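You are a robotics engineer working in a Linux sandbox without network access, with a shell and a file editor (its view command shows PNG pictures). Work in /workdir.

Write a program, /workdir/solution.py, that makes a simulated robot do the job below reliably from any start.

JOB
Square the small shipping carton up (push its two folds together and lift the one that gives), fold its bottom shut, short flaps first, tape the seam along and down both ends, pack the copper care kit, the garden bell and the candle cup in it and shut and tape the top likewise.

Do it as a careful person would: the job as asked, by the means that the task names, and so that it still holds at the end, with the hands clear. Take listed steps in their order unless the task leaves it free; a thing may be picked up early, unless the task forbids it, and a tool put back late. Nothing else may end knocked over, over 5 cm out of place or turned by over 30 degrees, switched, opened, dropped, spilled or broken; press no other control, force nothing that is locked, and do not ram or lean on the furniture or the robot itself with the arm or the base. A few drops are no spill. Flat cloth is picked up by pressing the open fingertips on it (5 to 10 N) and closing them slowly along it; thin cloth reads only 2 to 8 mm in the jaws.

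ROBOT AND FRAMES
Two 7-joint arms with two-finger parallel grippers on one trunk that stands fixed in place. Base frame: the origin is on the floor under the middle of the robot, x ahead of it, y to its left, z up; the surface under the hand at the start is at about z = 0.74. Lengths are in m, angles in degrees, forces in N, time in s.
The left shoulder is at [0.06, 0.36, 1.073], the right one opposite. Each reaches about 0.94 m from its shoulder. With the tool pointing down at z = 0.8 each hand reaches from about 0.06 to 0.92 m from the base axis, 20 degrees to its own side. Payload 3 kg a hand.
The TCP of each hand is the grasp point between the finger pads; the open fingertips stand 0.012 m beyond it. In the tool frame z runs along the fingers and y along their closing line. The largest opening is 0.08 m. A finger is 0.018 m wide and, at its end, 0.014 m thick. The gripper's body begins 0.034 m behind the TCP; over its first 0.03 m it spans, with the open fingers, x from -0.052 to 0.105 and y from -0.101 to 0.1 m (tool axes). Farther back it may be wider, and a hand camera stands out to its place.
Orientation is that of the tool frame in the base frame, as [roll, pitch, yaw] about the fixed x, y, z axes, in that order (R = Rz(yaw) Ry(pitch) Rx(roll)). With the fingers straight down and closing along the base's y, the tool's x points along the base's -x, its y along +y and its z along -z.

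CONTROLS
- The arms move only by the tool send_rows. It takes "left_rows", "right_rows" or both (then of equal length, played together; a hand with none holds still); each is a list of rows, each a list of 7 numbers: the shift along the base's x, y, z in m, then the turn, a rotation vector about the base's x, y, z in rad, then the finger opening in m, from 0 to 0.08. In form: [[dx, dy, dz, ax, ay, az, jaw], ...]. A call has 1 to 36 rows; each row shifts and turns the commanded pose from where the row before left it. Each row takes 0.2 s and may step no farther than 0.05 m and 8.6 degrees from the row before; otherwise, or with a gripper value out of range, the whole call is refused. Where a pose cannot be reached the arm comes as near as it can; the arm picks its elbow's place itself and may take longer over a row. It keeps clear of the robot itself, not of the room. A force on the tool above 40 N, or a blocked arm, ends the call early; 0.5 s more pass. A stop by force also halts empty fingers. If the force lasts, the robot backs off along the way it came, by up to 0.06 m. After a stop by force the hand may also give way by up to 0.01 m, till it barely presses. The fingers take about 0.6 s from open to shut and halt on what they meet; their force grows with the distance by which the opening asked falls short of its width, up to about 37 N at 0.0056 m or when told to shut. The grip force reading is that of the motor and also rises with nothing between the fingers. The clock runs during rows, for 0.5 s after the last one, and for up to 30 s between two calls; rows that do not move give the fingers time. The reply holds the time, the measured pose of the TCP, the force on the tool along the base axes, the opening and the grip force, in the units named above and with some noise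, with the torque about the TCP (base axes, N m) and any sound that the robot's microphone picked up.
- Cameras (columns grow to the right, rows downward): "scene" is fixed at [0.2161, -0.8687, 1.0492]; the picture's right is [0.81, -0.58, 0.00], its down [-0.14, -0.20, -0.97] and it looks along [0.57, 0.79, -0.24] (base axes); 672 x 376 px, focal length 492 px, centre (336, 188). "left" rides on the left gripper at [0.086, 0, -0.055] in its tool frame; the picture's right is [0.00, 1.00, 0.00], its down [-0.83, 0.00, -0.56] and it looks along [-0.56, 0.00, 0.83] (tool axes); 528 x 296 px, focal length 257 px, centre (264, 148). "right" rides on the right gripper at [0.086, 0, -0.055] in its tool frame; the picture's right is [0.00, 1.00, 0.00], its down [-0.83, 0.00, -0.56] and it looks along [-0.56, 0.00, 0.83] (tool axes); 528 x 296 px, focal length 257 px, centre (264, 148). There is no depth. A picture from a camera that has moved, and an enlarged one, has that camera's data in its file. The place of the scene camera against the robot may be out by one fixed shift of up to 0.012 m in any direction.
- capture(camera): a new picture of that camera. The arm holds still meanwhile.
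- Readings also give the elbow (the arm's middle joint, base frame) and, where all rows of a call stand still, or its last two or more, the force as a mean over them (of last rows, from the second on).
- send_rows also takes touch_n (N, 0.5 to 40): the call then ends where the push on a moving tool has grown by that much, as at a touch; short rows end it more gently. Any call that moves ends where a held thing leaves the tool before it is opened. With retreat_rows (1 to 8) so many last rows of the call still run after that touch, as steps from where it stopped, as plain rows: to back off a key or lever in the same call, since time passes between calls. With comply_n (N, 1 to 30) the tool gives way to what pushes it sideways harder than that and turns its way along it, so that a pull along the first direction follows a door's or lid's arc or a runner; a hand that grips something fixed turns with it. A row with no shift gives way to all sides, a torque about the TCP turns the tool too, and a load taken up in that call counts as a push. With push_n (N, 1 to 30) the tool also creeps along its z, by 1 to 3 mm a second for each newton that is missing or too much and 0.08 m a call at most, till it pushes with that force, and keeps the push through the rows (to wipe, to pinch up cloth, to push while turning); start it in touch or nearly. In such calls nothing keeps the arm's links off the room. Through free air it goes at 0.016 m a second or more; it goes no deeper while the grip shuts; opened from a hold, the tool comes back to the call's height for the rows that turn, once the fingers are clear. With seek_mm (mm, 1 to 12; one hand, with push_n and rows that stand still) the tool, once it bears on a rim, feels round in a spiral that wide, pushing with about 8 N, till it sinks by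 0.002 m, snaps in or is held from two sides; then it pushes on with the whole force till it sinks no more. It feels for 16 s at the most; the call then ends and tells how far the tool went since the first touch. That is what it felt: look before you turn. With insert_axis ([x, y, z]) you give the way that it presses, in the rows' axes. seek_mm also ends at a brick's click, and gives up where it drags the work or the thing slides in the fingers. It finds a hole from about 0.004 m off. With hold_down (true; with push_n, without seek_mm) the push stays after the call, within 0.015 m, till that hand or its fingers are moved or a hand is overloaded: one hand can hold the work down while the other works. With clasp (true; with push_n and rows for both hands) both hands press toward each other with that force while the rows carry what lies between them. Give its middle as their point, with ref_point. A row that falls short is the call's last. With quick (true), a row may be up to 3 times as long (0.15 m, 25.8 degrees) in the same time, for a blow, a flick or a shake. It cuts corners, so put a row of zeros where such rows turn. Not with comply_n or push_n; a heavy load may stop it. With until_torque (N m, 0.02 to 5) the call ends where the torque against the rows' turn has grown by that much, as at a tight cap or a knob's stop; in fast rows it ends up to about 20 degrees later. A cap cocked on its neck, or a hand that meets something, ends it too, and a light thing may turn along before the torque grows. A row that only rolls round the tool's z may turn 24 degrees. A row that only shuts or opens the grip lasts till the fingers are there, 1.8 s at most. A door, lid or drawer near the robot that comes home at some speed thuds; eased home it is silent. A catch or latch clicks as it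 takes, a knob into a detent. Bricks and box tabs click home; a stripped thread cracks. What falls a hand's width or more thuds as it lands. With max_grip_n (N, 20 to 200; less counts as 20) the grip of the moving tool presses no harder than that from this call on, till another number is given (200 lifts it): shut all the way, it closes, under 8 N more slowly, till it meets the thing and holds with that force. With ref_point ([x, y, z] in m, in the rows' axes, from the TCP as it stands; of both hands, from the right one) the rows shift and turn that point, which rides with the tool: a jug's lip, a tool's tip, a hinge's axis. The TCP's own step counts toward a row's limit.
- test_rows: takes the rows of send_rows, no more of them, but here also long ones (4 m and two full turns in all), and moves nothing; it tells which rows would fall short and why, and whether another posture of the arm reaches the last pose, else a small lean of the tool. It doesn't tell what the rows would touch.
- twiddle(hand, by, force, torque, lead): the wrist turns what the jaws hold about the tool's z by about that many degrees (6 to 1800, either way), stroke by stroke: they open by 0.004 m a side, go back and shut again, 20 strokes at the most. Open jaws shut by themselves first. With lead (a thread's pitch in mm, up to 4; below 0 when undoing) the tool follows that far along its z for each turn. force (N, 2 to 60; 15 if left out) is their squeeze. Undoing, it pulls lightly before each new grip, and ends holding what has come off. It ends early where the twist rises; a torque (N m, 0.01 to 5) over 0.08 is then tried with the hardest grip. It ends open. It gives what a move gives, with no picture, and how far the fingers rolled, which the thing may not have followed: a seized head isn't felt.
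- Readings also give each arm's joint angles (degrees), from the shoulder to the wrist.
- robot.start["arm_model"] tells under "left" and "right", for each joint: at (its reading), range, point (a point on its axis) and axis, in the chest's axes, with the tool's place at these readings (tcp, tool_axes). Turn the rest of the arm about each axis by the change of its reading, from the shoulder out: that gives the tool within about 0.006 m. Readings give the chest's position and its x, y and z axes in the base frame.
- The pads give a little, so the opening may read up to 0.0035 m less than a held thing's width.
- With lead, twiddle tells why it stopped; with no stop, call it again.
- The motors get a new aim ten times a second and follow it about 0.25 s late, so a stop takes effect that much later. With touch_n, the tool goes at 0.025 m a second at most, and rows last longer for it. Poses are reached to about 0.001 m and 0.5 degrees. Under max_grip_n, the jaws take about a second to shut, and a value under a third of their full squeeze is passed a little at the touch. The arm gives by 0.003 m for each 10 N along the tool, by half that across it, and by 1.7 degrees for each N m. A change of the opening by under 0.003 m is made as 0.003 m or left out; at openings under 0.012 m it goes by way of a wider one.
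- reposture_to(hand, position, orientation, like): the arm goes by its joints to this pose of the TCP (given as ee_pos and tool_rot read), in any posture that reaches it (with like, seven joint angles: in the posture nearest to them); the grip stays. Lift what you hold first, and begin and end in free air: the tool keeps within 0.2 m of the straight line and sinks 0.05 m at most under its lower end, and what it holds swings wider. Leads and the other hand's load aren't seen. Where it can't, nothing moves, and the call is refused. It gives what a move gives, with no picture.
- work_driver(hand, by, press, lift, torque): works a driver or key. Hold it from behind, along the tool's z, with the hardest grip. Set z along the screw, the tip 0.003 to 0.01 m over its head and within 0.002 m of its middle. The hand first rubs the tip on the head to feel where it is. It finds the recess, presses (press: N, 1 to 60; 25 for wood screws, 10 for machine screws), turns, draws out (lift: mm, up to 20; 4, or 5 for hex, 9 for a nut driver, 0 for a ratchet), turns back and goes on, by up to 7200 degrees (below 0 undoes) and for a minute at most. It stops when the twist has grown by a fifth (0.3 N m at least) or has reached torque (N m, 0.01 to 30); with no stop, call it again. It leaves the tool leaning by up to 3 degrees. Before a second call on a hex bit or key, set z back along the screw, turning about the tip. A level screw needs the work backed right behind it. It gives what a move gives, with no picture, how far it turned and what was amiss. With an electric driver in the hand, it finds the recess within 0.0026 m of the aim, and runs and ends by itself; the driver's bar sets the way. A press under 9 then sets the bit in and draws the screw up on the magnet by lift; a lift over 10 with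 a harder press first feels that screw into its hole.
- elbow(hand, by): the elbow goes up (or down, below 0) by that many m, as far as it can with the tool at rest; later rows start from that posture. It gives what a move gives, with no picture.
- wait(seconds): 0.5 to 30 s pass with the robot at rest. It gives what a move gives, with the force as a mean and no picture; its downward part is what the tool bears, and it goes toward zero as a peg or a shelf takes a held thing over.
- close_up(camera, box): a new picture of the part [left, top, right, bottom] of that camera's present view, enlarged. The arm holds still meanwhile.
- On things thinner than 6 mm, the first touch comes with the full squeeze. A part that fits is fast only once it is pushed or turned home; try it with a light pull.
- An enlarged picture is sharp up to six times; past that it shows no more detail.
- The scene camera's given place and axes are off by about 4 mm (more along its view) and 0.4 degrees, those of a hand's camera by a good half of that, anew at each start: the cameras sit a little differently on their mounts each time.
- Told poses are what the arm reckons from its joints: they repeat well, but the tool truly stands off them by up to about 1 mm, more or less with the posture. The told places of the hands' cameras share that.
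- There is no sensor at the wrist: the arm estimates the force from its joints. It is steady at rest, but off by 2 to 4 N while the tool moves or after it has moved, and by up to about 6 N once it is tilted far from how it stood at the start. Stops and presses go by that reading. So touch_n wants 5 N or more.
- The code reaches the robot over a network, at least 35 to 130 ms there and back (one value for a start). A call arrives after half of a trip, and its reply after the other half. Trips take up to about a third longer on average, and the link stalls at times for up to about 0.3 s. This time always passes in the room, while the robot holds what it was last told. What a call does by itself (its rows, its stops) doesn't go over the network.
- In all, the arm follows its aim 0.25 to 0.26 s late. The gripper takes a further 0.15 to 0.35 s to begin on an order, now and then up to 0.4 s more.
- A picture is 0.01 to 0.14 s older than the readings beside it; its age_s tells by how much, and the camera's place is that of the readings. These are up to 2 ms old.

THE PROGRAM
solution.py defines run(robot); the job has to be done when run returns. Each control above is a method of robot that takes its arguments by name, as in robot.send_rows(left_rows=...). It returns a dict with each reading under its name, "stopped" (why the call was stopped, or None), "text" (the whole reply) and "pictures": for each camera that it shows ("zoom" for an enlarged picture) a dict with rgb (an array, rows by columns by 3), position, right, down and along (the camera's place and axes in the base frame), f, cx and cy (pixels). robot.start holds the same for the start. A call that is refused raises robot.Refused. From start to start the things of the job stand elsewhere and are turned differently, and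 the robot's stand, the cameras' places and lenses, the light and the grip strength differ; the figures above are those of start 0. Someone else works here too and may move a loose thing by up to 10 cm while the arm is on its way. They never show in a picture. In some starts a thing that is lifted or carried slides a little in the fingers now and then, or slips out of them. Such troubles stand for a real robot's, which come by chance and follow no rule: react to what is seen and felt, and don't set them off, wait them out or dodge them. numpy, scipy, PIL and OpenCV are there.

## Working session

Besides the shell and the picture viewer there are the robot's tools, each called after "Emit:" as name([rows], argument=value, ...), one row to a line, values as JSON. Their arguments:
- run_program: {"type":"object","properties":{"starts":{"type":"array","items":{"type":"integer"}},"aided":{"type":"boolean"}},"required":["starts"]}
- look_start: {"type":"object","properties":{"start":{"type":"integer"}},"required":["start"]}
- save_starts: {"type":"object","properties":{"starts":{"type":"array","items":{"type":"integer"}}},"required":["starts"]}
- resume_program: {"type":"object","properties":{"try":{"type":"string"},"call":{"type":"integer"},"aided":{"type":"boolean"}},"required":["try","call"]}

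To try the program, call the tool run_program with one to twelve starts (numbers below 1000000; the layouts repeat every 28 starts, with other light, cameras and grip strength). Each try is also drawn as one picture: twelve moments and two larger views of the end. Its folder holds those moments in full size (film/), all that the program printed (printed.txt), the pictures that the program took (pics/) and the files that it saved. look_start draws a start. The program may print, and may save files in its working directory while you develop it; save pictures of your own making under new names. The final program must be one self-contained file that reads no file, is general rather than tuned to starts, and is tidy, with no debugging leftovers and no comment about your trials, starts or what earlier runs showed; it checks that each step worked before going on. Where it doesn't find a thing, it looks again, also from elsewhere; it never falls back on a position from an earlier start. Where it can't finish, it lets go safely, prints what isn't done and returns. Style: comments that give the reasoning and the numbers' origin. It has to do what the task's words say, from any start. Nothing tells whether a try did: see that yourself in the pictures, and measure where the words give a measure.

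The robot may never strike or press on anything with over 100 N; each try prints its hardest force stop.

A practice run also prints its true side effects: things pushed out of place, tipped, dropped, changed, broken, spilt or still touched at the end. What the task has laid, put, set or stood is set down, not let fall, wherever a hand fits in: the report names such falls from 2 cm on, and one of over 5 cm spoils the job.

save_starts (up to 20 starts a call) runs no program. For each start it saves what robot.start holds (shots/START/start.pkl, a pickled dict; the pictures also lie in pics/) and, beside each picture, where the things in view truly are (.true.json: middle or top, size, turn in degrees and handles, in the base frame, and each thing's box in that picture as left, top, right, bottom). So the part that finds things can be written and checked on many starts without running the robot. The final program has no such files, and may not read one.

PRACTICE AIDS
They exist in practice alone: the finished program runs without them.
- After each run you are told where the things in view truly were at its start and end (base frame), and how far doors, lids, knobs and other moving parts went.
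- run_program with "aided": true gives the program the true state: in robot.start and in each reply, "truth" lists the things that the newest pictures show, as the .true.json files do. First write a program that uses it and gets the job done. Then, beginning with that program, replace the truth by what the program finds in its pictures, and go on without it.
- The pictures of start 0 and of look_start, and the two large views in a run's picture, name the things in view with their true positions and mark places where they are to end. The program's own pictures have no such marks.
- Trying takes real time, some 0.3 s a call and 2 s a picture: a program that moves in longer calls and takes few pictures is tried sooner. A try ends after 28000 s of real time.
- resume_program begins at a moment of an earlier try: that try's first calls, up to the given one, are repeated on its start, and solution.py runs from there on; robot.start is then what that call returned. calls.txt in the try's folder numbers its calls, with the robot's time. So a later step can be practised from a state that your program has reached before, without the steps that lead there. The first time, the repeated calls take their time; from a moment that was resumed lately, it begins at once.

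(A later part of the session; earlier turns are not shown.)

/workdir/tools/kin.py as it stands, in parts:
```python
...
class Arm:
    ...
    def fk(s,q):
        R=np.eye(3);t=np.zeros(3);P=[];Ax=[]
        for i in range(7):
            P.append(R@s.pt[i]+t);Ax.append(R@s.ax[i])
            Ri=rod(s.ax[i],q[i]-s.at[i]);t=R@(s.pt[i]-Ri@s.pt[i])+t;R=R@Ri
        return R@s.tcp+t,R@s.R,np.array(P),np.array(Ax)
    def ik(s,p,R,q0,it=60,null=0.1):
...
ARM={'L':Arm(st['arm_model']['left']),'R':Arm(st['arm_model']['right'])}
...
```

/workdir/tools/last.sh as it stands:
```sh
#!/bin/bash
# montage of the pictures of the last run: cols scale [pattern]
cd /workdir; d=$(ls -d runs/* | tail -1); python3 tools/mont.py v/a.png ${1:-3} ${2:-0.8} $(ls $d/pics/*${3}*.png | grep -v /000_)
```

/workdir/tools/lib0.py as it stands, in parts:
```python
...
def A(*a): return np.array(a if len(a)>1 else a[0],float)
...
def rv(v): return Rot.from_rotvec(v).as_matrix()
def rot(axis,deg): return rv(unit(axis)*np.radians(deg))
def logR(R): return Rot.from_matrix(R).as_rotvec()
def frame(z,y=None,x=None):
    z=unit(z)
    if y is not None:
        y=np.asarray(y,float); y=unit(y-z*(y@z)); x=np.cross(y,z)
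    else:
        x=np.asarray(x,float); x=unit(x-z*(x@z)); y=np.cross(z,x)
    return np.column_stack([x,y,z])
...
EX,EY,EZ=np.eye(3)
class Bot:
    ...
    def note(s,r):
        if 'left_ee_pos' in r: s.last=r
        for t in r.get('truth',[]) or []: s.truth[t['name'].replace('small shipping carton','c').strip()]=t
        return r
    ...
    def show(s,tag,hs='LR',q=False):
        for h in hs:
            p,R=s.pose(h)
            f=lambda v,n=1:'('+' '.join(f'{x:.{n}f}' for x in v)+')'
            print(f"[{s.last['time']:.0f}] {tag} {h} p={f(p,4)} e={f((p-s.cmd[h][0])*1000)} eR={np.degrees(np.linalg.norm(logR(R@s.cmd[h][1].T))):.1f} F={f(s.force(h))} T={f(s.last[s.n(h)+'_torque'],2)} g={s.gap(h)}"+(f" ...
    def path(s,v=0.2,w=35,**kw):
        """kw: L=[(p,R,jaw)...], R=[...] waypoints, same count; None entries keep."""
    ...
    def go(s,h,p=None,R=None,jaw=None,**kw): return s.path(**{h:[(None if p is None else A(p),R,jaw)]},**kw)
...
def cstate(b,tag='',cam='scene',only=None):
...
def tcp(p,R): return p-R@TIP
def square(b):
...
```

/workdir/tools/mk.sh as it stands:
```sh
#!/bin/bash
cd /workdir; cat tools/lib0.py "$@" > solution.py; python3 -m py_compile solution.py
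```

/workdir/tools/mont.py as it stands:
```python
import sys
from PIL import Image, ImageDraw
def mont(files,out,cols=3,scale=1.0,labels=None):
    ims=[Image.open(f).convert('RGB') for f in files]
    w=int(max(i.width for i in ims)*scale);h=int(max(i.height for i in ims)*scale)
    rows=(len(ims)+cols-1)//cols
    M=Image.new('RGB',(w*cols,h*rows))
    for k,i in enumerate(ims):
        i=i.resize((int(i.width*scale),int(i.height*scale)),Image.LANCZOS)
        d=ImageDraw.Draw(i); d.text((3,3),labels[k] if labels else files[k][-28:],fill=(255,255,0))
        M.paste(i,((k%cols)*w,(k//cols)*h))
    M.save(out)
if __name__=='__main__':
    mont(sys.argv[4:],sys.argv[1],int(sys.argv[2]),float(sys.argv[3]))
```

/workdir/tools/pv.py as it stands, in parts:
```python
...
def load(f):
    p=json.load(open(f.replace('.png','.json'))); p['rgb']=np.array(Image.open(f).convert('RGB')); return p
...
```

Emit:
run_program(starts=[20], aided=true)

```text
start 20: the program ran to its end; ended at 27 s after 22 calls; force stops 0; side effects: none; picture: runs/022_start20/film.png
truly, at the start (base frame, m): small shipping carton middle [0.69, -0.075, 0.742], turned -90.0 degrees; copper care kit middle [0.715, 0.345, 0.756], turned 86.0 degrees; small shipping carton inside top [0.64, -0.075, 0.818], turned -90.0 degrees; garden bell middle [0.826, 0.197, 0.765], turned -48.0 degrees; candle cup middle [0.55, 0.226, 0.759], turned -122.0 degrees; small shipping carton back bottom flap middle [0.596, -0.225, 0.751], turned to 0.0 degrees (shut 90.0, open 0.0); small shipping carton right bottom flap middle [0.6, -0.26, 0.744], turned to -0.0 degrees (shut 90.0, open 0.0); small shipping carton front bottom flap middle [0.596, -0.075, 0.742], turned to 0.0 degrees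 (shut 90.0, open 0.0); small shipping carton back wall middle [0.69, -0.225, 0.751], turned to 178.0 degrees (shut 90.0, open 0.0); small shipping carton left bottom flap middle [0.6, -0.04, 0.748], turned to 0.0 degrees (shut 90.0, open 0.0); small shipping carton right wall middle [0.69, -0.26, 0.744], turned to 2.0 degrees (shut 90.0, open 0.0); small shipping carton left wall middle [0.69, -0.04, 0.748], turned to 2.0 degrees (shut 90.0, open 0.0); small shipping carton back top flap middle [0.784, -0.225, 0.751], turned to 0.0 degrees (shut 90.0, open 0.0); small shipping carton right top flap middle [0.78, -0.26, 0.744], turned to -0.0 degrees (shut 90.0, open 0.0); small shipping carton front top flap middle [0.784, -0.075, 0.742], turned to 0.0 degrees (shut 90.0, open 0.0); small shipping carton left top flap middle [0.78, -0.04, 0.748], turned to 0.0 degrees (shut 90.0, open 0.0)
truly, at the end (base frame, m): small shipping carton middle [0.689, 0.022, 0.742], turned -90.0 degrees; copper care kit middle [0.715, 0.345, 0.756], turned 86.0 degrees; small shipping carton inside top [0.64, 0.022, 0.819], turned -90.0 degrees; garden bell middle [0.826, 0.197, 0.765], turned -48.0 degrees; candle cup middle [0.55, 0.226, 0.759], turned -122.0 degrees; small shipping carton back wall middle [0.689, -0.117, 0.803], turned to 157.3 degrees (shut 90.0, open 0.0); small shipping carton right wall middle [0.689, -0.159, 0.771], turned to 22.7 degrees (shut 90.0, open 0.0); small shipping carton back top flap middle [0.783, -0.117, 0.803], turned to 0.0 degrees (shut 90.0, open 0.0); small shipping carton back bottom flap middle [0.595, -0.117, 0.803], turned to 0.0 degrees (shut 90.0, open 0.0); small shipping carton right top flap middle [0.779, -0.159, 0.771], turned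 to -0.1 degrees (shut 90.0, open 0.0); small shipping carton right bottom flap middle [0.599, -0.158, 0.771], turned to -0.1 degrees (shut 90.0, open 0.0); small shipping carton left wall middle [0.689, 0.063, 0.774], turned to 22.7 degrees (shut 90.0, open 0.0); small shipping carton left bottom flap middle [0.6, 0.063, 0.774], turned to 0.1 degrees (shut 90.0, open 0.0); small shipping carton left top flap middle [0.779, 0.063, 0.774], turned to 0.1 degrees (shut 90.0, open 0.0); small shipping carton front top flap middle [0.783, 0.021, 0.742], turned to -0.0 degrees (shut 90.0, open 0.0); small shipping carton front bottom flap middle [0.596, 0.022, 0.742], turned to -0.0 degrees (shut 90.0, open 0.0)
truly, parts that move: small shipping carton back bottom flap turns from 90 (shut) to 0 (open) degrees: 0 at the start, 0 to 0 on the way, 0 at the end; small shipping carton right bottom flap turns from 90 (shut) to 0 (open) degrees: -0 at the start, -0.1 to -0 on the way, -0.1 at the end; small shipping carton front bottom flap turns from 90 (shut) to 0 (open) degrees: 0 at the start, 0 to 0 on the way, -0 at the end; small shipping carton back wall turns from 90 (shut) to 0 (open) degrees: 178 at the start, 103.3 to 178 on the way, 157.3 at the end; small shipping carton left bottom flap turns from 90 (shut) to 0 (open) degrees: 0 at the start, 0 to 0.1 on the way, 0.1 at the end; small shipping carton right wall turns from 90 (shut) to 0 (open) degrees: 2 at the start, 2 to 76.7 on the way, 22.7 at the end; small shipping carton left wall turns from 90 (shut) to 0 (open) degrees: 2 at the start, 2 to 76.7 on the way, 22.7 at the end; small shipping carton back top flap turns from 90 (shut) to 0 (open) degrees: 0 at the start, 0 to 0 on the way, 0 at the end
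[16] 75 L p=(0.6898 0.0474 0.7551) e=(-0.2 2.4 -0.4) eR=0.1 F=(0.6 8.4 -0.3) T=(-0.42 0.13 0.15) g=0.05
[16] 75 R p=(0.6912 -0.2369 0.8996) e=(1.2 -1.1 2.9) eR=0.2 F=(-0.3 -4.2 6.1) T=(0.08 0.01 -0.31) g=0.05
  <75> c=[0.69, -0.078, 0.746] yaw=-90.0 tilt=2 bw=103.3 lw=76.7 rw=76.7 
[19] free L p=(0.6894 0.1949 0.9058) e=(-0.6 -0.1 0.3) eR=0.1 F=(-0.7 3.7 0.5) T=(-0.48 0.04 0.14) g=0.05
[19] free R p=(0.6902 -0.2357 0.8969) e=(0.2 0.1 0.2) eR=0.2 F=(0.5 0.0 0.6) T=(-0.03 0.12 -0.26) g=0.05
  <free> c=[0.689, 0.022, 0.742] yaw=-90.0 tilt=0 bw=157.3 lw=22.7 rw=22.7 
[22] 90 L p=(0.6893 0.1950 0.9059) e=(-0.7 0.0 0.4) eR=0.1 F=(-0.7 3.6 0.4) T=(-0.50 0.05 0.13) g=0.05
[22] 90 R p=(0.6906 -0.1966 0.8997) e=(0.6 0.4 -0.1) eR=0.2 F=(0.0 -1.0 0.7) T=(-0.01 -0.26 -0.34) g=0.05
  <90> c=[0.689, 0.022, 0.742] yaw=-90.0 tilt=0 bw=157.3 lw=22.7 rw=22.7 
[24] 105 L p=(0.6893 0.1948 0.9060) e=(-0.7 -0.2 0.5) eR=0.1 F=(-0.7 4.0 0.2) T=(-0.48 0.02 0.16) g=0.05
[24] 105 R p=(0.6901 -0.1580 0.8947) e=(0.1 0.2 0.0) eR=0.2 F=(0.4 -0.5 0.4) T=(0.02 -0.18 -0.20) g=0.05
  <105> c=[0.689, 0.022, 0.742] yaw=-90.0 tilt=0 bw=157.3 lw=22.7 rw=22.7 
[27] 120 L p=(0.6893 0.1948 0.9060) e=(-0.7 -0.2 0.5) eR=0.1 F=(-1.2 3.9 0.2) T=(-0.48 -0.07 0.15) g=0.05
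[27] 120 R p=(0.6904 -0.1219 0.8802) e=(0.4 0.1 0.5) eR=0.2 F=(0.7 0.3 0.8) T=(-0.05 -0.13 -0.30) g=0.05
  <120> c=[0.689, 0.022, 0.742] yaw=-90.0 tilt=0 bw=157.3 lw=22.7 rw=22.7
```

```bash
cd /workdir; tools/last.sh 3 0.8
```

```text
(no output)
```

View /workdir/v/a.png

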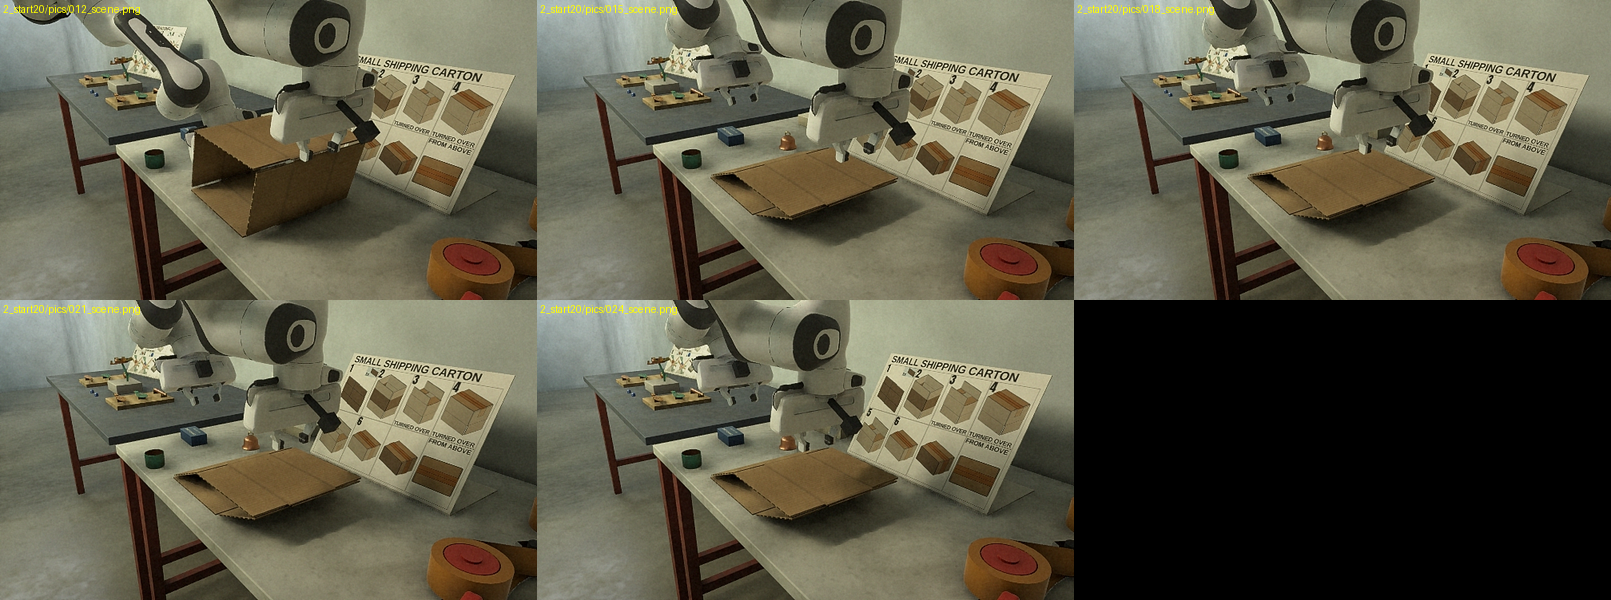

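```bash
cd /workdir; cat > ex/e12.py <<'E'
def run(robot):
    b=Bot(robot)
    P,a,l,C,RR=square(b)
    def rest(tag): b.path(R=[(None,)]*3); b.show(tag,'LR')
    def C2(th,dr,sh): t=np.radians(th); r=0.15+dr; return P(0,-0.11-r*np.cos(t)-sh,0.0036+r*np.sin(t))
    pL=b.cmd['L'][0]
    ths=(45,60,75,90,97); sh=[0.15*(np.cos(np.radians(30))-np.cos(np.radians(t))) for t in ths]
    b.path(R=[(tcp(C2(t,d,s),RR),) for t,s,d in zip(ths,sh,(-.001,-.002,-.003,-.005,-.007))],L=[(pL-l*s,) for s in sh],v=0.05)
    rest(97); cstate(b,97,only='wall')
    b.go('L',b.cmd['L'][0]+l*0.05+EZ*0.02,v=0.05); b.go('L',b.cmd['L'][0]+l*0.25+EZ*0.2); rest('free'); cstate(b,'free',only='wall')
    for th,d in ((110,-.005),(125,-.003),(140,-.002),(150,-0.001),(160,0)):
        b.go('R',tcp(C2(th,d,sh[-1]),RR),v=0.05); b.show(th,'R'); cstate(b,th,only='wall')
    b.path(R=[(tcp(C2(th,d,sh[-1]),RR),) for th,d in ((140,0),(120,0),(100,0),(80,0.002),(70,0.03))],v=0.08); cstate(b,'rel',only='wall')
    b.note(robot.wait(seconds=10)); cstate(b,'rel',only='wall')
E
tools/mk.sh ex/e12.py
```

```text
(no output)
```

Emit:
run_program(starts=[20], aided=true)

```text
start 20: the program ran to its end; ended at 42 s after 26 calls; force stops 1, the hardest at 40 N; side effects: none; picture: runs/023_start20/film.png
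truly, at the start (base frame, m): small shipping carton middle [0.69, -0.075, 0.742], turned -90.0 degrees; copper care kit middle [0.715, 0.345, 0.756], turned 86.0 degrees; small shipping carton inside top [0.64, -0.075, 0.818], turned -90.0 degrees; garden bell middle [0.826, 0.197, 0.765], turned -48.0 degrees; candle cup middle [0.55, 0.226, 0.759], turned -122.0 degrees; small shipping carton back bottom flap middle [0.596, -0.225, 0.751], turned to 0.0 degrees (shut 90.0, open 0.0); small shipping carton right bottom flap middle [0.6, -0.26, 0.744], turned to -0.0 degrees (shut 90.0, open 0.0); small shipping carton front bottom flap middle [0.596, -0.075, 0.742], turned to 0.0 degrees (shut 90.0, open 0.0); small shipping carton back wall middle [0.69, -0.225, 0.751], turned to 178.0 degrees (shut 90.0, open 0.0); small shipping carton left bottom flap middle [0.6, -0.04, 0.748], turned to 0.0 degrees (shut 90.0, open 0.0); small shipping carton right wall middle [0.69, -0.26, 0.744], turned to 2.0 degrees (shut 90.0, open 0.0); small shipping carton left wall middle [0.69, -0.04, 0.748], turned to 2.0 degrees (shut 90.0, open 0.0); small shipping carton back top flap middle [0.784, -0.225, 0.751], turned to 0.0 degrees (shut 90.0, open 0.0); small shipping carton right top flap middle [0.78, -0.26, 0.744], turned to -0.0 degrees (shut 90.0, open 0.0); small shipping carton front top flap middle [0.784, -0.075, 0.742], turned to 0.0 degrees (shut 90.0, open 0.0); small shipping carton left top flap middle [0.78, -0.04, 0.748], turned to 0.0 degrees (shut 90.0, open 0.0)
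truly, at the end (base frame, m): small shipping carton middle [0.689, -0.089, 0.742], turned -89.0 degrees; copper care kit middle [0.715, 0.345, 0.756], turned 86.0 degrees; small shipping carton inside top [0.639, -0.09, 0.818], turned -89.0 degrees; garden bell middle [0.826, 0.197, 0.765], turned -48.0 degrees; candle cup middle [0.55, 0.226, 0.759], turned -122.0 degrees; red tape gun middle [0.724, -0.506, 0.769], turned 10.0 degrees; small shipping carton right wall middle [0.691, -0.273, 0.759], turned to 13.4 degrees (shut 90.0, open 0.0); small shipping carton back wall middle [0.691, -0.235, 0.78], turned to 166.6 degrees (shut 90.0, open 0.0); small shipping carton right bottom flap middle [0.601, -0.274, 0.759], turned to -0.0 degrees (shut 90.0, open 0.0); small shipping carton right top flap middle [0.781, -0.272, 0.759], turned to -0.0 degrees (shut 90.0, open 0.0); small shipping carton back bottom flap middle [0.597, -0.236, 0.78], turned to 0.0 degrees (shut 90.0, open 0.0); small shipping carton back top flap middle [0.784, -0.234, 0.78], turned to 0.0 degrees (shut 90.0, open 0.0); small shipping carton front bottom flap middle [0.595, -0.09, 0.742], turned to -0.0 degrees (shut 90.0, open 0.0); small shipping carton front top flap middle [0.783, -0.088, 0.742], turned to 0.1 degrees (shut 90.0, open 0.0); small shipping carton left wall middle [0.689, -0.052, 0.763], turned to 13.4 degrees (shut 90.0, open 0.0); small shipping carton left bottom flap middle [0.599, -0.053, 0.763], turned to 0.0 degrees (shut 90.0, open 0.0)
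truly, parts that move: small shipping carton back bottom flap turns from 90 (shut) to 0 (open) degrees: 0 at the start, 0 to 0 on the way, 0 at the end; small shipping carton right bottom flap turns from 90 (shut) to 0 (open) degrees: -0 at the start, -0 to -0 on the way, -0 at the end; small shipping carton front bottom flap turns from 90 (shut) to 0 (open) degrees: 0 at the start, 0 to 0 on the way, -0 at the end; small shipping carton back wall turns from 90 (shut) to 0 (open) degrees: 178 at the start, 133.2 to 178 on the way, 166.6 at the end; small shipping carton left bottom flap turns from 90 (shut) to 0 (open) degrees: 0 at the start, 0 to 0 on the way, 0 at the end; small shipping carton right wall turns from 90 (shut) to 0 (open) degrees: 2 at the start, 2 to 46.8 on the way, 13.4 at the end; small shipping carton left wall turns from 90 (shut) to 0 (open) degrees: 2 at the start, 2 to 46.8 on the way, 13.4 at the end; small shipping carton back top flap turns from 90 (shut) to 0 (open) degrees: 0 at the start, 0 to 0 on the way, 0 at the end
STOPPED stopped in row 5 (left hand): the force on the tool passed its limit at 40 N (the readings
[13] 97 L p=(0.6897 0.0208 0.7553) e=(0.1 0.0 0.0) eR=0.0 F=(-1.2 5.9 1.4) T=(-0.46 0.01 0.11) g=0.0499
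[13] 97 R p=(0.6907 -0.3280 0.8634) e=(0.1 0.1 0.1) eR=0.0 F=(-0.6 -1.9 1.5) T=(-0.21 -0.15 -0.20) g=0.05
  <97> c=[0.69, -0.103, 0.746] yaw=-90.0 tilt=1 bw=133.2 lw=46.8 rw=46.8 
[20] free L p=(0.6904 0.3200 0.9740) e=(0.8 -0.8 -1.3) eR=0.0 F=(-1.3 4.4 0.9) T=(-0.45 0.20 0.16) g=0.05
[20] free R p=(0.6909 -0.3269 0.8638) e=(0.3 1.2 0.5) eR=0.1 F=(0.0 0.6 0.3) T=(-0.04 -0.19 -0.19) g=0.05
  <free> c=[0.689, -0.089, 0.742] yaw=-89.0 tilt=0 bw=166.6 lw=13.4 rw=13.4 
[21] 110 R p=(0.6901 -0.2922 0.8911) e=(0.1 1.4 0.1) eR=0.1 F=(0.7 0.1 0.3) T=(0.07 -0.12 -0.26) g=0.05
  <110> c=[0.689, -0.089, 0.742] yaw=-89.0 tilt=0 bw=166.6 lw=13.4 rw=13.4 
[23] 125 R p=(0.6908 -0.2577 0.8749) e=(0.8 1.2 -0.3) eR=0.1 F=(-0.6 -0.3 1.5) T=(-0.06 -0.18 -0.18) g=0.05
  <125> c=[0.689, -0.089, 0.742] yaw=-89.0 tilt=0 bw=166.6 lw=13.4 rw=13.4 
[24] 140 R p=(0.6903 -0.2283 0.8501) e=(0.3 1.5 0.2) eR=0.1 F=(0.2 1.0 0.8) T=(-0.25 -0.22 -0.10) g=0.05
  <140> c=[0.689, -0.089, 0.742] yaw=-89.0 tilt=0 bw=166.6 lw=13.4 rw=13.4 
[26] 150 R p=(0.6902 -0.2132 0.8296) e=(0.2 1.0 0.3) eR=0.1 F=(-0.5 0.0 1.0) T=(-0.05 -0.19 -0.24) g=0.05
  <150> c=[0.689, -0.089, 0.742] yaw=-89.0 tilt=0 bw=166.6 lw=13.4 rw=13.4 
[27] 160 R p=(0.6897 -0.2010 0.8062) e=(-0.3 1.2 0.1) eR=0.1 F=(-0.2 -0.6 2.6) T=(-0.16 -0.11 -0.18) g=0.05
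  <160> c=[0.689, -0.089, 0.742] yaw=-89.0 tilt=0 bw=166.6 lw=13.4 rw=13.4 
  <rel> c=[0.689, -0.089, 0.742] yaw=-89.0 tilt=0 bw=166.6 lw=13.4 rw=13.4 
  <rel> c=[0.689, -0.089, 0.742] yaw=-89.0 tilt=0 bw=166.6 lw=13.4 rw=13.4
```

```bash
cd /workdir; tools/last.sh 3 0.7
```

```text
(no output)
```

View /workdir/v/a.png

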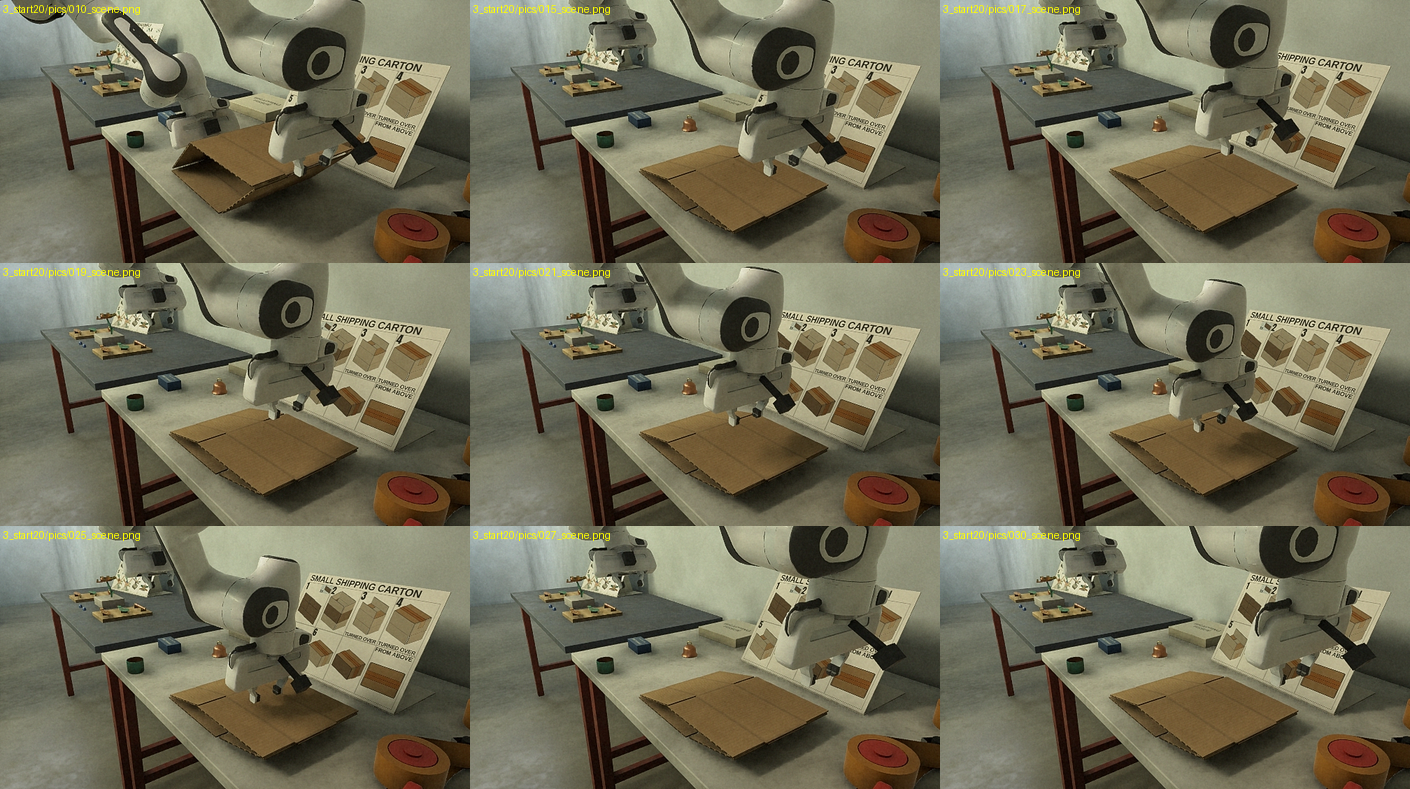

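```bash
cd /workdir; cat > ex/e12.py <<'E'
def run(robot):
    b=Bot(robot)
    P,a,l,C,RR=square(b)
    def rest(tag): b.path(R=[(None,)]*3); b.show(tag,'LR')
    def C2(th,dr,sh=0): t=np.radians(th); r=0.15+dr; return P(0,-0.11-r*np.cos(t)-sh,0.0036+r*np.sin(t))
    b.go('L',b.cmd['L'][0]+EZ*0.002)
    b.path(R=[(tcp(C2(t,d),RR),) for t,d in zip((45,60,75,90,97),(-.001,-.002,-.003,-.005,-.007))],v=0.05)
    rest(97); cstate(b,97,only='wall')
    for k in range(2):
        b.note(robot.wait(seconds=15)); b.show('wait')
    b.go('L',b.cmd['L'][0]+l*0.05+EZ*0.02,v=0.05); b.go('L',b.cmd['L'][0]+l*0.15+EZ*0.25); rest('free'); cstate(b,'free',only='wall')
    for th,d in ((110,-.005),(125,-.003),(140,-.002),(150,-0.001)):
        b.go('R',tcp(C2(th,d),RR),v=0.05); b.show(th,'R'); cstate(b,th,only='wall')
    b.path(R=[(tcp(C2(th,d),RR),) for th,d in ((140,0),(120,0),(100,0),(80,0.002),(70,0.03))],v=0.08); cstate(b,'rel',only='wall')
    b.note(robot.wait(seconds=10)); cstate(b,'rel',only='wall')
E
tools/mk.sh ex/e12.py
```

```text
(no output)
```

Emit:
run_program(starts=[20], aided=true)

```text
start 20: the program ran to its end; ended at 74 s after 27 calls; force stops 1, the hardest at 48 N; side effects: none; picture: runs/024_start20/film.png
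truly, at the start (base frame, m): small shipping carton middle [0.69, -0.075, 0.742], turned -90.0 degrees; copper care kit middle [0.715, 0.345, 0.756], turned 86.0 degrees; small shipping carton inside top [0.64, -0.075, 0.818], turned -90.0 degrees; garden bell middle [0.826, 0.197, 0.765], turned -48.0 degrees; candle cup middle [0.55, 0.226, 0.759], turned -122.0 degrees; small shipping carton back bottom flap middle [0.596, -0.225, 0.751], turned to 0.0 degrees (shut 90.0, open 0.0); small shipping carton right bottom flap middle [0.6, -0.26, 0.744], turned to -0.0 degrees (shut 90.0, open 0.0); small shipping carton front bottom flap middle [0.596, -0.075, 0.742], turned to 0.0 degrees (shut 90.0, open 0.0); small shipping carton back wall middle [0.69, -0.225, 0.751], turned to 178.0 degrees (shut 90.0, open 0.0); small shipping carton left bottom flap middle [0.6, -0.04, 0.748], turned to 0.0 degrees (shut 90.0, open 0.0); small shipping carton right wall middle [0.69, -0.26, 0.744], turned to 2.0 degrees (shut 90.0, open 0.0); small shipping carton left wall middle [0.69, -0.04, 0.748], turned to 2.0 degrees (shut 90.0, open 0.0); small shipping carton back top flap middle [0.784, -0.225, 0.751], turned to 0.0 degrees (shut 90.0, open 0.0); small shipping carton right top flap middle [0.78, -0.26, 0.744], turned to -0.0 degrees (shut 90.0, open 0.0); small shipping carton front top flap middle [0.784, -0.075, 0.742], turned to 0.0 degrees (shut 90.0, open 0.0); small shipping carton left top flap middle [0.78, -0.04, 0.748], turned to 0.0 degrees (shut 90.0, open 0.0)
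truly, at the end (base frame, m): small shipping carton middle [0.689, -0.083, 0.742], turned -90.0 degrees; copper care kit middle [0.715, 0.345, 0.756], turned 86.0 degrees; small shipping carton inside top [0.639, -0.083, 0.818], turned -90.0 degrees; garden bell middle [0.826, 0.197, 0.765], turned -48.0 degrees; candle cup middle [0.55, 0.226, 0.759], turned -122.0 degrees; small shipping carton right wall middle [0.689, -0.202, 0.818], turned to 83.8 degrees (shut 90.0, open 0.0); small shipping carton right bottom flap middle [0.599, -0.203, 0.818], turned to 0.0 degrees (shut 90.0, open 0.0); small shipping carton right top flap middle [0.779, -0.202, 0.818], turned to 0.0 degrees (shut 90.0, open 0.0); small shipping carton back wall middle [0.689, -0.099, 0.895], turned to 96.2 degrees (shut 90.0, open 0.0); small shipping carton back bottom flap middle [0.595, -0.099, 0.895], turned to 0.0 degrees (shut 90.0, open 0.0); small shipping carton back top flap middle [0.783, -0.098, 0.895], turned to 0.0 degrees (shut 90.0, open 0.0); small shipping carton front bottom flap middle [0.595, -0.083, 0.742], turned to 0.2 degrees (shut 90.0, open 0.0); small shipping carton front top flap middle [0.782, -0.082, 0.742], turned to 0.1 degrees (shut 90.0, open 0.0); red tape gun middle [0.724, -0.506, 0.769], turned 10.0 degrees; small shipping carton left wall middle [0.688, 0.021, 0.818], turned to 83.8 degrees (shut 90.0, open 0.0); small shipping carton left bottom flap middle [0.598, 0.021, 0.818], turned to -0.0 degrees (shut 90.0, open 0.0)
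truly, parts that move: small shipping carton back bottom flap turns from 90 (shut) to 0 (open) degrees: 0 at the start, 0 to 0 on the way, 0 at the end; small shipping carton right bottom flap turns from 90 (shut) to 0 (open) degrees: -0 at the start, -0 to -0 on the way, 0 at the end; small shipping carton front bottom flap turns from 90 (shut) to 0 (open) degrees: 0 at the start, 0 to 0.2 on the way, 0.2 at the end; small shipping carton back wall turns from 90 (shut) to 0 (open) degrees: 178 at the start, 45 to 178 on the way, 96.2 at the end; small shipping carton left bottom flap turns from 90 (shut) to 0 (open) degrees: 0 at the start, 0 to 0 on the way, -0 at the end; small shipping carton right wall turns from 90 (shut) to 0 (open) degrees: 2 at the start, 2 to 135 on the way, 83.8 at the end; small shipping carton left wall turns from 90 (shut) to 0 (open) degrees: 2 at the start, 2 to 135 on the way, 83.8 at the end; small shipping carton back top flap turns from 90 (shut) to 0 (open) degrees: 0 at the start, 0 to 0 on the way, 0 at the end
[17] 97 L p=(0.6892 0.0466 0.7571) e=(-0.8 1.6 -0.4) eR=0.4 F=(-0.4 7.4 -0.5) T=(-0.78 0.07 0.26) g=0.05
[17] 97 R p=(0.6913 -0.1787 0.8979) e=(1.3 -1.1 1.2) eR=0.2 F=(-1.4 -2.7 4.0) T=(0.00 -0.25 -0.08) g=0.05
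  <97> c=[0.69, -0.108, 0.749] yaw=-90.0 tilt=4 bw=67.1 lw=112.9 rw=112.9 
[32] wait L p=(0.6894 0.0457 0.7578) e=(-0.6 0.7 0.3) eR=0.2 F=(-0.4 6.8 -0.4) T=(-0.76 0.09 0.26) g=0.05
[32] wait R p=(0.6912 -0.1789 0.8975) e=(1.2 -1.3 0.8) eR=0.2 F=(-1.5 -2.6 3.2) T=(0.01 -0.27 -0.08) g=0.05
[48] wait L p=(0.6893 0.0452 0.7582) e=(-0.7 0.2 0.7) eR=0.3 F=(-0.5 6.6 -0.4) T=(-0.74 0.05 0.24) g=0.05
[48] wait R p=(0.6908 -0.1781 0.8970) e=(0.8 -0.5 0.3) eR=0.2 F=(-1.1 -3.0 1.4) T=(-0.01 -0.25 -0.12) g=0.05
[53] free L p=(0.6892 0.2444 1.0274) e=(-0.8 -0.6 -0.1) eR=0.1 F=(-0.9 3.0 -0.5) T=(-0.46 -0.04 0.18) g=0.05
[53] free R p=(0.6905 -0.1776 0.8977) e=(0.5 -0.0 1.0) eR=0.2 F=(-0.5 0.8 2.7) T=(-0.11 -0.07 -0.17) g=0.05
  <free> c=[0.69, -0.109, 0.742] yaw=-90.0 tilt=0 bw=70.2 lw=109.8 rw=109.8 
[55] 110 R p=(0.6907 -0.1454 0.8913) e=(0.7 0.0 0.3) eR=0.2 F=(0.0 -0.7 1.1) T=(-0.01 0.02 -0.26) g=0.05
  <110> c=[0.689, -0.092, 0.742] yaw=-90.0 tilt=0 bw=63.6 lw=116.4 rw=116.4 
[56] 125 R p=(0.6910 -0.1113 0.8752) e=(1.0 -0.6 0.0) eR=0.2 F=(0.0 -0.7 1.9) T=(-0.05 -0.26 -0.19) g=0.0499
  <125> c=[0.69, -0.084, 0.742] yaw=-90.0 tilt=0 bw=51.8 lw=128.2 rw=128.2 
[58] 140 R p=(0.6935 -0.0845 0.8633) e=(3.5 -2.9 13.4) eR=0.3 F=(-3.3 -8.7 23.0) T=(0.12 0.07 -0.17) g=0.05
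  <140> c=[0.693, -0.071, 0.742] yaw=-90.0 tilt=0 bw=45.0 lw=135.0 rw=135.0 
STOPPED stopped in row 3 (right hand): the force on the tool passed its limit at 48 N (the reading
[59] 150 R p=(0.6962 -0.0784 0.8636) e=(0.0 0.0 0.0) eR=0.0 F=(-2.3 -0.4 4.7) T=(-0.20 -0.07 -0.11) g=0.05
  <150> c=[0.695, -0.065, 0.742] yaw=-90.0 tilt=0 bw=45.0 lw=135.0 rw=135.0 
  <rel> c=[0.689, -0.083, 0.742] yaw=-90.0 tilt=0 bw=96.2 lw=83.8 rw=83.8 
  <rel> c=[0.689, -0.083, 0.742] yaw=-90.0 tilt=0 bw=96.2 lw=83.8 rw=83.8
```

```bash
cd /workdir; cat > ex/e12.py <<'E'
def run(robot):
    b=Bot(robot)
    P,a,l,C,RR=square(b)
    def C2(th,dr,sh=0): t=np.radians(th); r=0.15+dr; return P(0,-0.11-r*np.cos(t)-sh,0.0036+r*np.sin(t))
    b.go('L',b.cmd['L'][0]+EZ*0.002)
    b.path(R=[(tcp(C2(t,d),RR),) for t,d in zip((45,60,75,90,97),(-.001,-.002,-.003,-.006,-.010))],v=0.08)
    b.show(97); cstate(b,97,only='wall')
    b.go('L',b.cmd['L'][0]+l*0.05+EZ*0.02,v=0.1); b.show('free'); cstate(b,'free',only='wall'); b.go('L',b.cmd['L'][0]+l*0.15+EZ*0.25)
    for T in (1,5,10,20,30):
        sh=-(A(b.truth['c']['centre'])-P(0,0,0))@l
        if T>1: b.path(R=[(tcp(C2(th,d,sh),RR),) for th,d in ((50,0.03),(50,0),(70,-0.003),(90,-0.006))],v=0.15)
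        b.path(R=[(tcp(C2(th,d,sh),RR),) for th,d in ((110,-.006),(125,-.005))],v=0.1)
        b.note(robot.wait(seconds=T)); b.show(T,'R'); cstate(b,'held',only='left wall'); sh=-(A(b.truth['c']['centre'])-P(0,0,0))@l
        b.path(R=[(tcp(C2(th,d,sh),RR),) for th,d in ((110,-0.003),(90,-0.003),(70,0),(50,0.002),(45,0.03))],v=0.15); cstate(b,'rel',only='left wall')
    b.note(robot.wait(seconds=30)); cstate(b,'rel',only='wall')
E
tools/mk.sh ex/e12.py
```

```text
(no output)
```

Emit:
run_program(starts=[20], aided=true)

```text
start 20: the program ran to its end; ended at 148 s after 42 calls; force stops 0; side effects: none; picture: runs/025_start20/film.png
truly, at the start (base frame, m): small shipping carton middle [0.69, -0.075, 0.742], turned -90.0 degrees; copper care kit middle [0.715, 0.345, 0.756], turned 86.0 degrees; small shipping carton inside top [0.64, -0.075, 0.818], turned -90.0 degrees; garden bell middle [0.826, 0.197, 0.765], turned -48.0 degrees; candle cup middle [0.55, 0.226, 0.759], turned -122.0 degrees; small shipping carton back bottom flap middle [0.596, -0.225, 0.751], turned to 0.0 degrees (shut 90.0, open 0.0); small shipping carton right bottom flap middle [0.6, -0.26, 0.744], turned to -0.0 degrees (shut 90.0, open 0.0); small shipping carton front bottom flap middle [0.596, -0.075, 0.742], turned to 0.0 degrees (shut 90.0, open 0.0); small shipping carton back wall middle [0.69, -0.225, 0.751], turned to 178.0 degrees (shut 90.0, open 0.0); small shipping carton left bottom flap middle [0.6, -0.04, 0.748], turned to 0.0 degrees (shut 90.0, open 0.0); small shipping carton right wall middle [0.69, -0.26, 0.744], turned to 2.0 degrees (shut 90.0, open 0.0); small shipping carton left wall middle [0.69, -0.04, 0.748], turned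 to 2.0 degrees (shut 90.0, open 0.0); small shipping carton back top flap middle [0.784, -0.225, 0.751], turned to 0.0 degrees (shut 90.0, open 0.0); small shipping carton right top flap middle [0.78, -0.26, 0.744], turned to -0.0 degrees (shut 90.0, open 0.0); small shipping carton front top flap middle [0.784, -0.075, 0.742], turned to 0.0 degrees (shut 90.0, open 0.0); small shipping carton left top flap middle [0.78, -0.04, 0.748], turned to 0.0 degrees (shut 90.0, open 0.0)
truly, at the end (base frame, m): small shipping carton middle [0.678, 0.213, 0.742], turned -90.0 degrees; copper care kit middle [0.715, 0.375, 0.756], turned 90.0 degrees; small shipping carton inside top [0.628, 0.213, 0.818], turned -90.0 degrees; garden bell middle [0.836, 0.218, 0.765], turned -63.0 degrees; candle cup middle [0.523, 0.293, 0.759], turned -62.0 degrees; small shipping carton back wall middle [0.678, 0.173, 0.89], turned to 105.6 degrees (shut 90.0, open 0.0); small shipping carton right wall middle [0.678, 0.081, 0.815], turned to 74.4 degrees (shut 90.0, open 0.0); small shipping carton back top flap middle [0.772, 0.173, 0.89], turned to 0.0 degrees (shut 90.0, open 0.0); small shipping carton right top flap middle [0.768, 0.081, 0.815], turned to -0.0 degrees (shut 90.0, open 0.0); small shipping carton back bottom flap middle [0.584, 0.173, 0.89], turned to 0.0 degrees (shut 90.0, open 0.0); small shipping carton right bottom flap middle [0.588, 0.081, 0.815], turned to -0.0 degrees (shut 90.0, open 0.0); small shipping carton left wall middle [0.678, 0.305, 0.816], turned to 74.4 degrees (shut 90.0, open 0.0); small shipping carton left top flap middle [0.768, 0.304, 0.816], turned to 1.3 degrees (shut 90.0, open 0.0); small shipping carton left bottom flap middle [0.588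, 0.304, 0.816], turned to 1.0 degrees (shut 90.0, open 0.0); small shipping carton front top flap middle [0.772, 0.213, 0.742], turned to 0.3 degrees (shut 90.0, open 0.0); small shipping carton front bottom flap middle [0.584, 0.213, 0.742], turned to 0.0 degrees (shut 90.0, open 0.0)
truly, parts that move: small shipping carton back bottom flap turns from 90 (shut) to 0 (open) degrees: 0 at the start, 0 to 0 on the way, 0 at the end; small shipping carton right bottom flap turns from 90 (shut) to 0 (open) degrees: -0 at the start, -0 to -0 on the way, -0 at the end; small shipping carton front bottom flap turns from 90 (shut) to 0 (open) degrees: 0 at the start, 0 to 0.1 on the way, 0 at the end; small shipping carton back wall turns from 90 (shut) to 0 (open) degrees: 178 at the start, 52.2 to 178 on the way, 105.6 at the end; small shipping carton left bottom flap turns from 90 (shut) to 0 (open) degrees: 0 at the start, 0 to 1.1 on the way, 1 at the end; small shipping carton right wall turns from 90 (shut) to 0 (open) degrees: 2 at the start, 2 to 127.8 on the way, 74.4 at the end; small shipping carton left wall turns from 90 (shut) to 0 (open) degrees: 2 at the start, 2 to 127.8 on the way, 74.4 at the end; small shipping carton back top flap turns from 90 (shut) to 0 (open) degrees: 0 at the start, 0 to 0 on the way, 0 at the end
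[15] 97 L p=(0.6891 0.0464 0.7573) e=(-0.9 1.4 -0.2) eR=0.4 F=(0.3 7.3 0.7) T=(-0.63 0.14 0.18) g=0.05
[15] 97 R p=(0.6914 -0.1778 0.8972) e=(1.4 0.1 3.5) eR=0.3 F=(-1.1 -1.6 7.9) T=(0.05 -0.14 -0.12) g=0.05
  <97> c=[0.69, -0.109, 0.749] yaw=-90.0 tilt=4 bw=66.2 lw=113.8 rw=113.8 
[16] free L p=(0.6889 0.0949 0.7785) e=(-1.1 -0.1 1.0) eR=0.2 F=(-0.6 3.9 -0.3) T=(-0.52 0.08 0.24) g=0.05
[16] free R p=(0.6913 -0.1770 0.8970) e=(1.3 0.9 3.3) eR=0.1 F=(-0.3 0.0 7.1) T=(0.06 -0.12 -0.24) g=0.05
  <free> c=[0.69, -0.108, 0.742] yaw=-90.0 tilt=0 bw=69.8 lw=110.2 rw=110.2 
[22] 1 R p=(0.6905 -0.1429 0.8756) e=(0.5 1.9 2.1) eR=0.1 F=(-1.1 1.2 4.8) T=(0.16 -0.10 -0.24) g=0.0499
  <held> c=[0.689, -0.115, 0.742] yaw=-90.0 tilt=0 lw=127.8 
  <rel> c=[0.689, -0.116, 0.742] yaw=-90.0 tilt=0 lw=54.2 
[34] 5 R p=(0.6904 -0.1519 0.8734) e=(0.4 0.9 -0.1) eR=0.2 F=(0.3 -0.3 1.7) T=(-0.11 -0.12 -0.35) g=0.05
  <held> c=[0.689, -0.03, 0.742] yaw=-90.0 tilt=0 lw=90.6 
  <rel> c=[0.689, 0.016, 0.742] yaw=-90.0 tilt=0 lw=73.4 
[51] 10 R p=(0.6903 -0.0197 0.8732) e=(0.3 1.1 -0.3) eR=0.2 F=(0.0 -1.5 0.7) T=(0.09 -0.07 -0.30) g=0.05
  <held> c=[0.687, 0.067, 0.742] yaw=-91.0 tilt=0 lw=107.7 
  <rel> c=[0.685, 0.081, 0.742] yaw=-90.0 tilt=0 lw=73.4 
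[78] 20 R p=(0.6905 0.0446 0.8730) e=(0.5 0.4 -0.5) eR=0.2 F=(-0.1 0.5 1.7) T=(-0.23 -0.17 -0.34) g=0.05
  <held> c=[0.685, 0.092, 0.742] yaw=-90.0 tilt=0 lw=123.2 
  <rel> c=[0.685, 0.092, 0.742] yaw=-90.0 tilt=0 lw=74.4 
[114] 30 R p=(0.6909 0.0560 0.8724) e=(0.9 0.8 -1.1) eR=0.2 F=(-0.9 -0.1 0.7) T=(0.03 -0.10 -0.19) g=0.05
  <held> c=[0.678, 0.174, 0.742] yaw=-89.0 tilt=0 lw=92.8 
  <rel> c=[0.678, 0.213, 0.742] yaw=-90.0 tilt=0 lw=74.4 
  <rel> c=[0.678, 0.213, 0.742] yaw=-90.0 tilt=0 bw=105.6 lw=74.4 rw=74.4
```

```bash
cd /workdir; cat > tools/k2.py <<'E'
import sys; sys.path.insert(0,'tools')
from kin import *
from lib0 import *
def track(h,poses,q0=None):
    arm=ARM[h]; q=arm.at.copy() if q0 is None else q0; out=[]
    p0,R0=arm.fk(q)[:2]
    for p,R in poses:
        n=20; dr=logR(R@R0.T); bad=0
        for i in range(1,n+1):
            q,e=arm.ik(p0+(p-p0)*i/n,rv(dr*i/n)@R0,q,it=15,null=0.03); bad=max(bad,e)
        p0,R0=p,R
        m=np.degrees(np.minimum(q-arm.lim[:,0],arm.lim[:,1]-q).min())
        print('  ',h,p.round(2),f'err {bad*1000:.0f} margin {m:.0f}',np.degrees(q).round().astype(int),'wrist',arm.fk(q)[2][5].round(2))
    return q
if __name__=='__main__':
  for cy in (-0.1,-0.22):
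    for beta in (15,):
      for h,sg in (('L',1),('R',-1)):
        c0=A(0.69,cy,0.818); c1=A(0.68,cy,0.89)
        R0=rot(EX,-sg*(90-beta))@frame(-EZ,x=sg*EY); off=A(-0.03,sg*0.125,0.03)
        poses=[(c0+off+EZ*0.1,frame(-EZ,x=sg*EY)),(c0+off,R0)]
        for t in (30,60,90):
            Q=rot(EY,t); poses.append((c1+EZ*0.03+Q@off,Q@R0))
        print(R0.round(2).tolist()); track(h,poses)
E
python3 tools/k2.py
```

```text
[[0.0, 1.0, 0.0], [0.26, 0.0, -0.97], [-0.97, 0.0, -0.26]]
   L [0.66 0.02 0.95] err 0 margin 67 [ 22  32   9  93  -6  56 -58] wrist [0.59 0.07 1.15]
   L [0.66 0.02 0.85] err 0 margin 36 [ -27   63   53  102   54   37 -135] wrist [0.6  0.21 0.96]
   L [0.67 0.02 0.96] err 0 margin 49 [-26  50  51 100  55  53 -95] wrist [0.62 0.22 1.06]
   L [0.69 0.02 0.96] err 0 margin 44 [-20  55  44  88  54  65 -64] wrist [0.67 0.23 1.04]
   L [0.71 0.02 0.95] err 0 margin 37 [-16  62  40  78  58  74 -36] wrist [0.69 0.24 1.  ]
[[0.0, -1.0, 0.0], [-0.26, 0.0, 0.97], [-0.97, 0.0, -0.26]]
   R [ 0.66 -0.22  0.95] err 0 margin 63 [  3  20  10 111  -4  49 -74] wrist [ 0.58 -0.25  1.16]
   R [ 0.66 -0.22  0.85] err 0 margin 50 [ -35   49   35  106   58   62 -140] wrist [ 0.6  -0.41  0.97]
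   R [ 0.67 -0.22  0.96] err 0 margin 59 [ -34   40   34  102   56   76 -100] wrist [ 0.63 -0.42  1.06]
   R [ 0.69 -0.22  0.96] err 0 margin 51 [-29  48  30  90  54  87 -69] wrist [ 0.67 -0.43  1.04]
   R [ 0.71 -0.22  0.95] err 0 margin 43 [-26  56  28  79  57  94 -39] wrist [ 0.7  -0.44  1.  ]
[[0.0, 1.0, 0.0], [0.26, 0.0, -0.97], [-0.97, 0.0, -0.26]]
   L [ 0.66 -0.1   0.95] err 0 margin 53 [ 29  46  12  69 -10  66 -48] wrist [ 0.59 -0.04  1.15]
   L [ 0.66 -0.1   0.85] err 0 margin 18 [ -20   81   66   94   30   21 -119] wrist [0.58 0.09 0.94]
   L [ 0.67 -0.1   0.96] err 0 margin 36 [-17  63  60  90  43  39 -86] wrist [0.62 0.11 1.05]
   L [ 0.69 -0.1   0.96] err 0 margin 34 [-10  65  52  78  48  54 -58] wrist [0.66 0.12 1.03]
   L [ 0.71 -0.1   0.95] err 0 margin 29 [ -5  70  46  66  54  65 -31] wrist [0.69 0.12 0.99]
[[0.0, -1.0, 0.0], [-0.26, 0.0, 0.97], [-0.97, 0.0, -0.26]]
   R [ 0.66 -0.34  0.95] err 0 margin 59 [ -3  17   5 115  -2  48 -87] wrist [ 0.57 -0.35  1.16]
   R [ 0.66 -0.34  0.85] err 0 margin 51 [ -36   48   23  100   54   76 -141] wrist [ 0.6  -0.53  0.97]
   R [ 0.67 -0.34  0.96] err 0 margin 58 [ -35   41   22   95   53   90 -102] wrist [ 0.63 -0.54  1.07]
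   R [ 0.69 -0.34  0.96] err 0 margin 49 [-31  50  20  81  53 100 -70] wrist [ 0.67 -0.55  1.04]
   R [ 0.71 -0.34  0.95] err 0 margin 39 [-29  60  18  69  57 108 -38] wrist [ 0.7  -0.56  1.  ]
```

```bash
cd /workdir; python3 - <<'E'
import json,glob,numpy as np
from PIL import Image,ImageDraw
S=330
im=Image.new('RGB',(4*460,7*200),'white'); d=ImageDraw.Draw(im)
for s in range(28):
    T={}
    for f in glob.glob(f'shots/{s}/pics/*.true.json'):
        t=json.load(open(f)); t=t if isinstance(t,list) else t['things']
        for x in t: T[x['name']+('' if 'roll' not in x['name'] else str(x['centre']))]=x
    ox,oy=(s%4)*460,(s//4)*200
    f=lambda x,y:(ox+(0.5-y)*S,oy+(1.08-x)*S)
    d.text((ox+2,oy+2),str(s),fill='black'); d.rectangle([ox,oy,ox+459,oy+199],outline='gray')
    for y in (0,-0.2,-0.4): d.line([f(0.48,y),f(1.08,y)],fill=(220,220,220))
    for x in (0.5,0.7,0.9): d.line([f(x,0.5),f(x,-0.88)],fill=(220,220,220))
    def rect(c,yaw,x0,x1,y0,y1,col):
        a=np.radians(yaw);R=np.array([[np.cos(a),-np.sin(a)],[np.sin(a),np.cos(a)]])
        d.polygon([f(*(np.array(c[:2])+R@p)) for p in ((x0,y0),(x1,y0),(x1,y1),(x0,y1))],outline=col)
    for k,x in T.items():
        if k=='small shipping carton': rect(x['centre'],x['yaw'],-0.11,0.26,-0.13,0.13,'brown')
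        elif 'carton' in k and 'leaflet' not in k: pass
        elif 'size' in x and 'centre' in x:
            z=x['size']; rect(x['centre'],x['yaw'],-z[0]/2,z[0]/2,-z[1]/2,z[1]/2,'red' if 'gun' in k else 'blue' if any(w in k for w in('kit','bell','cup')) else 'green')
im.save('v/a.png')
E
```

```text
(no output)
```

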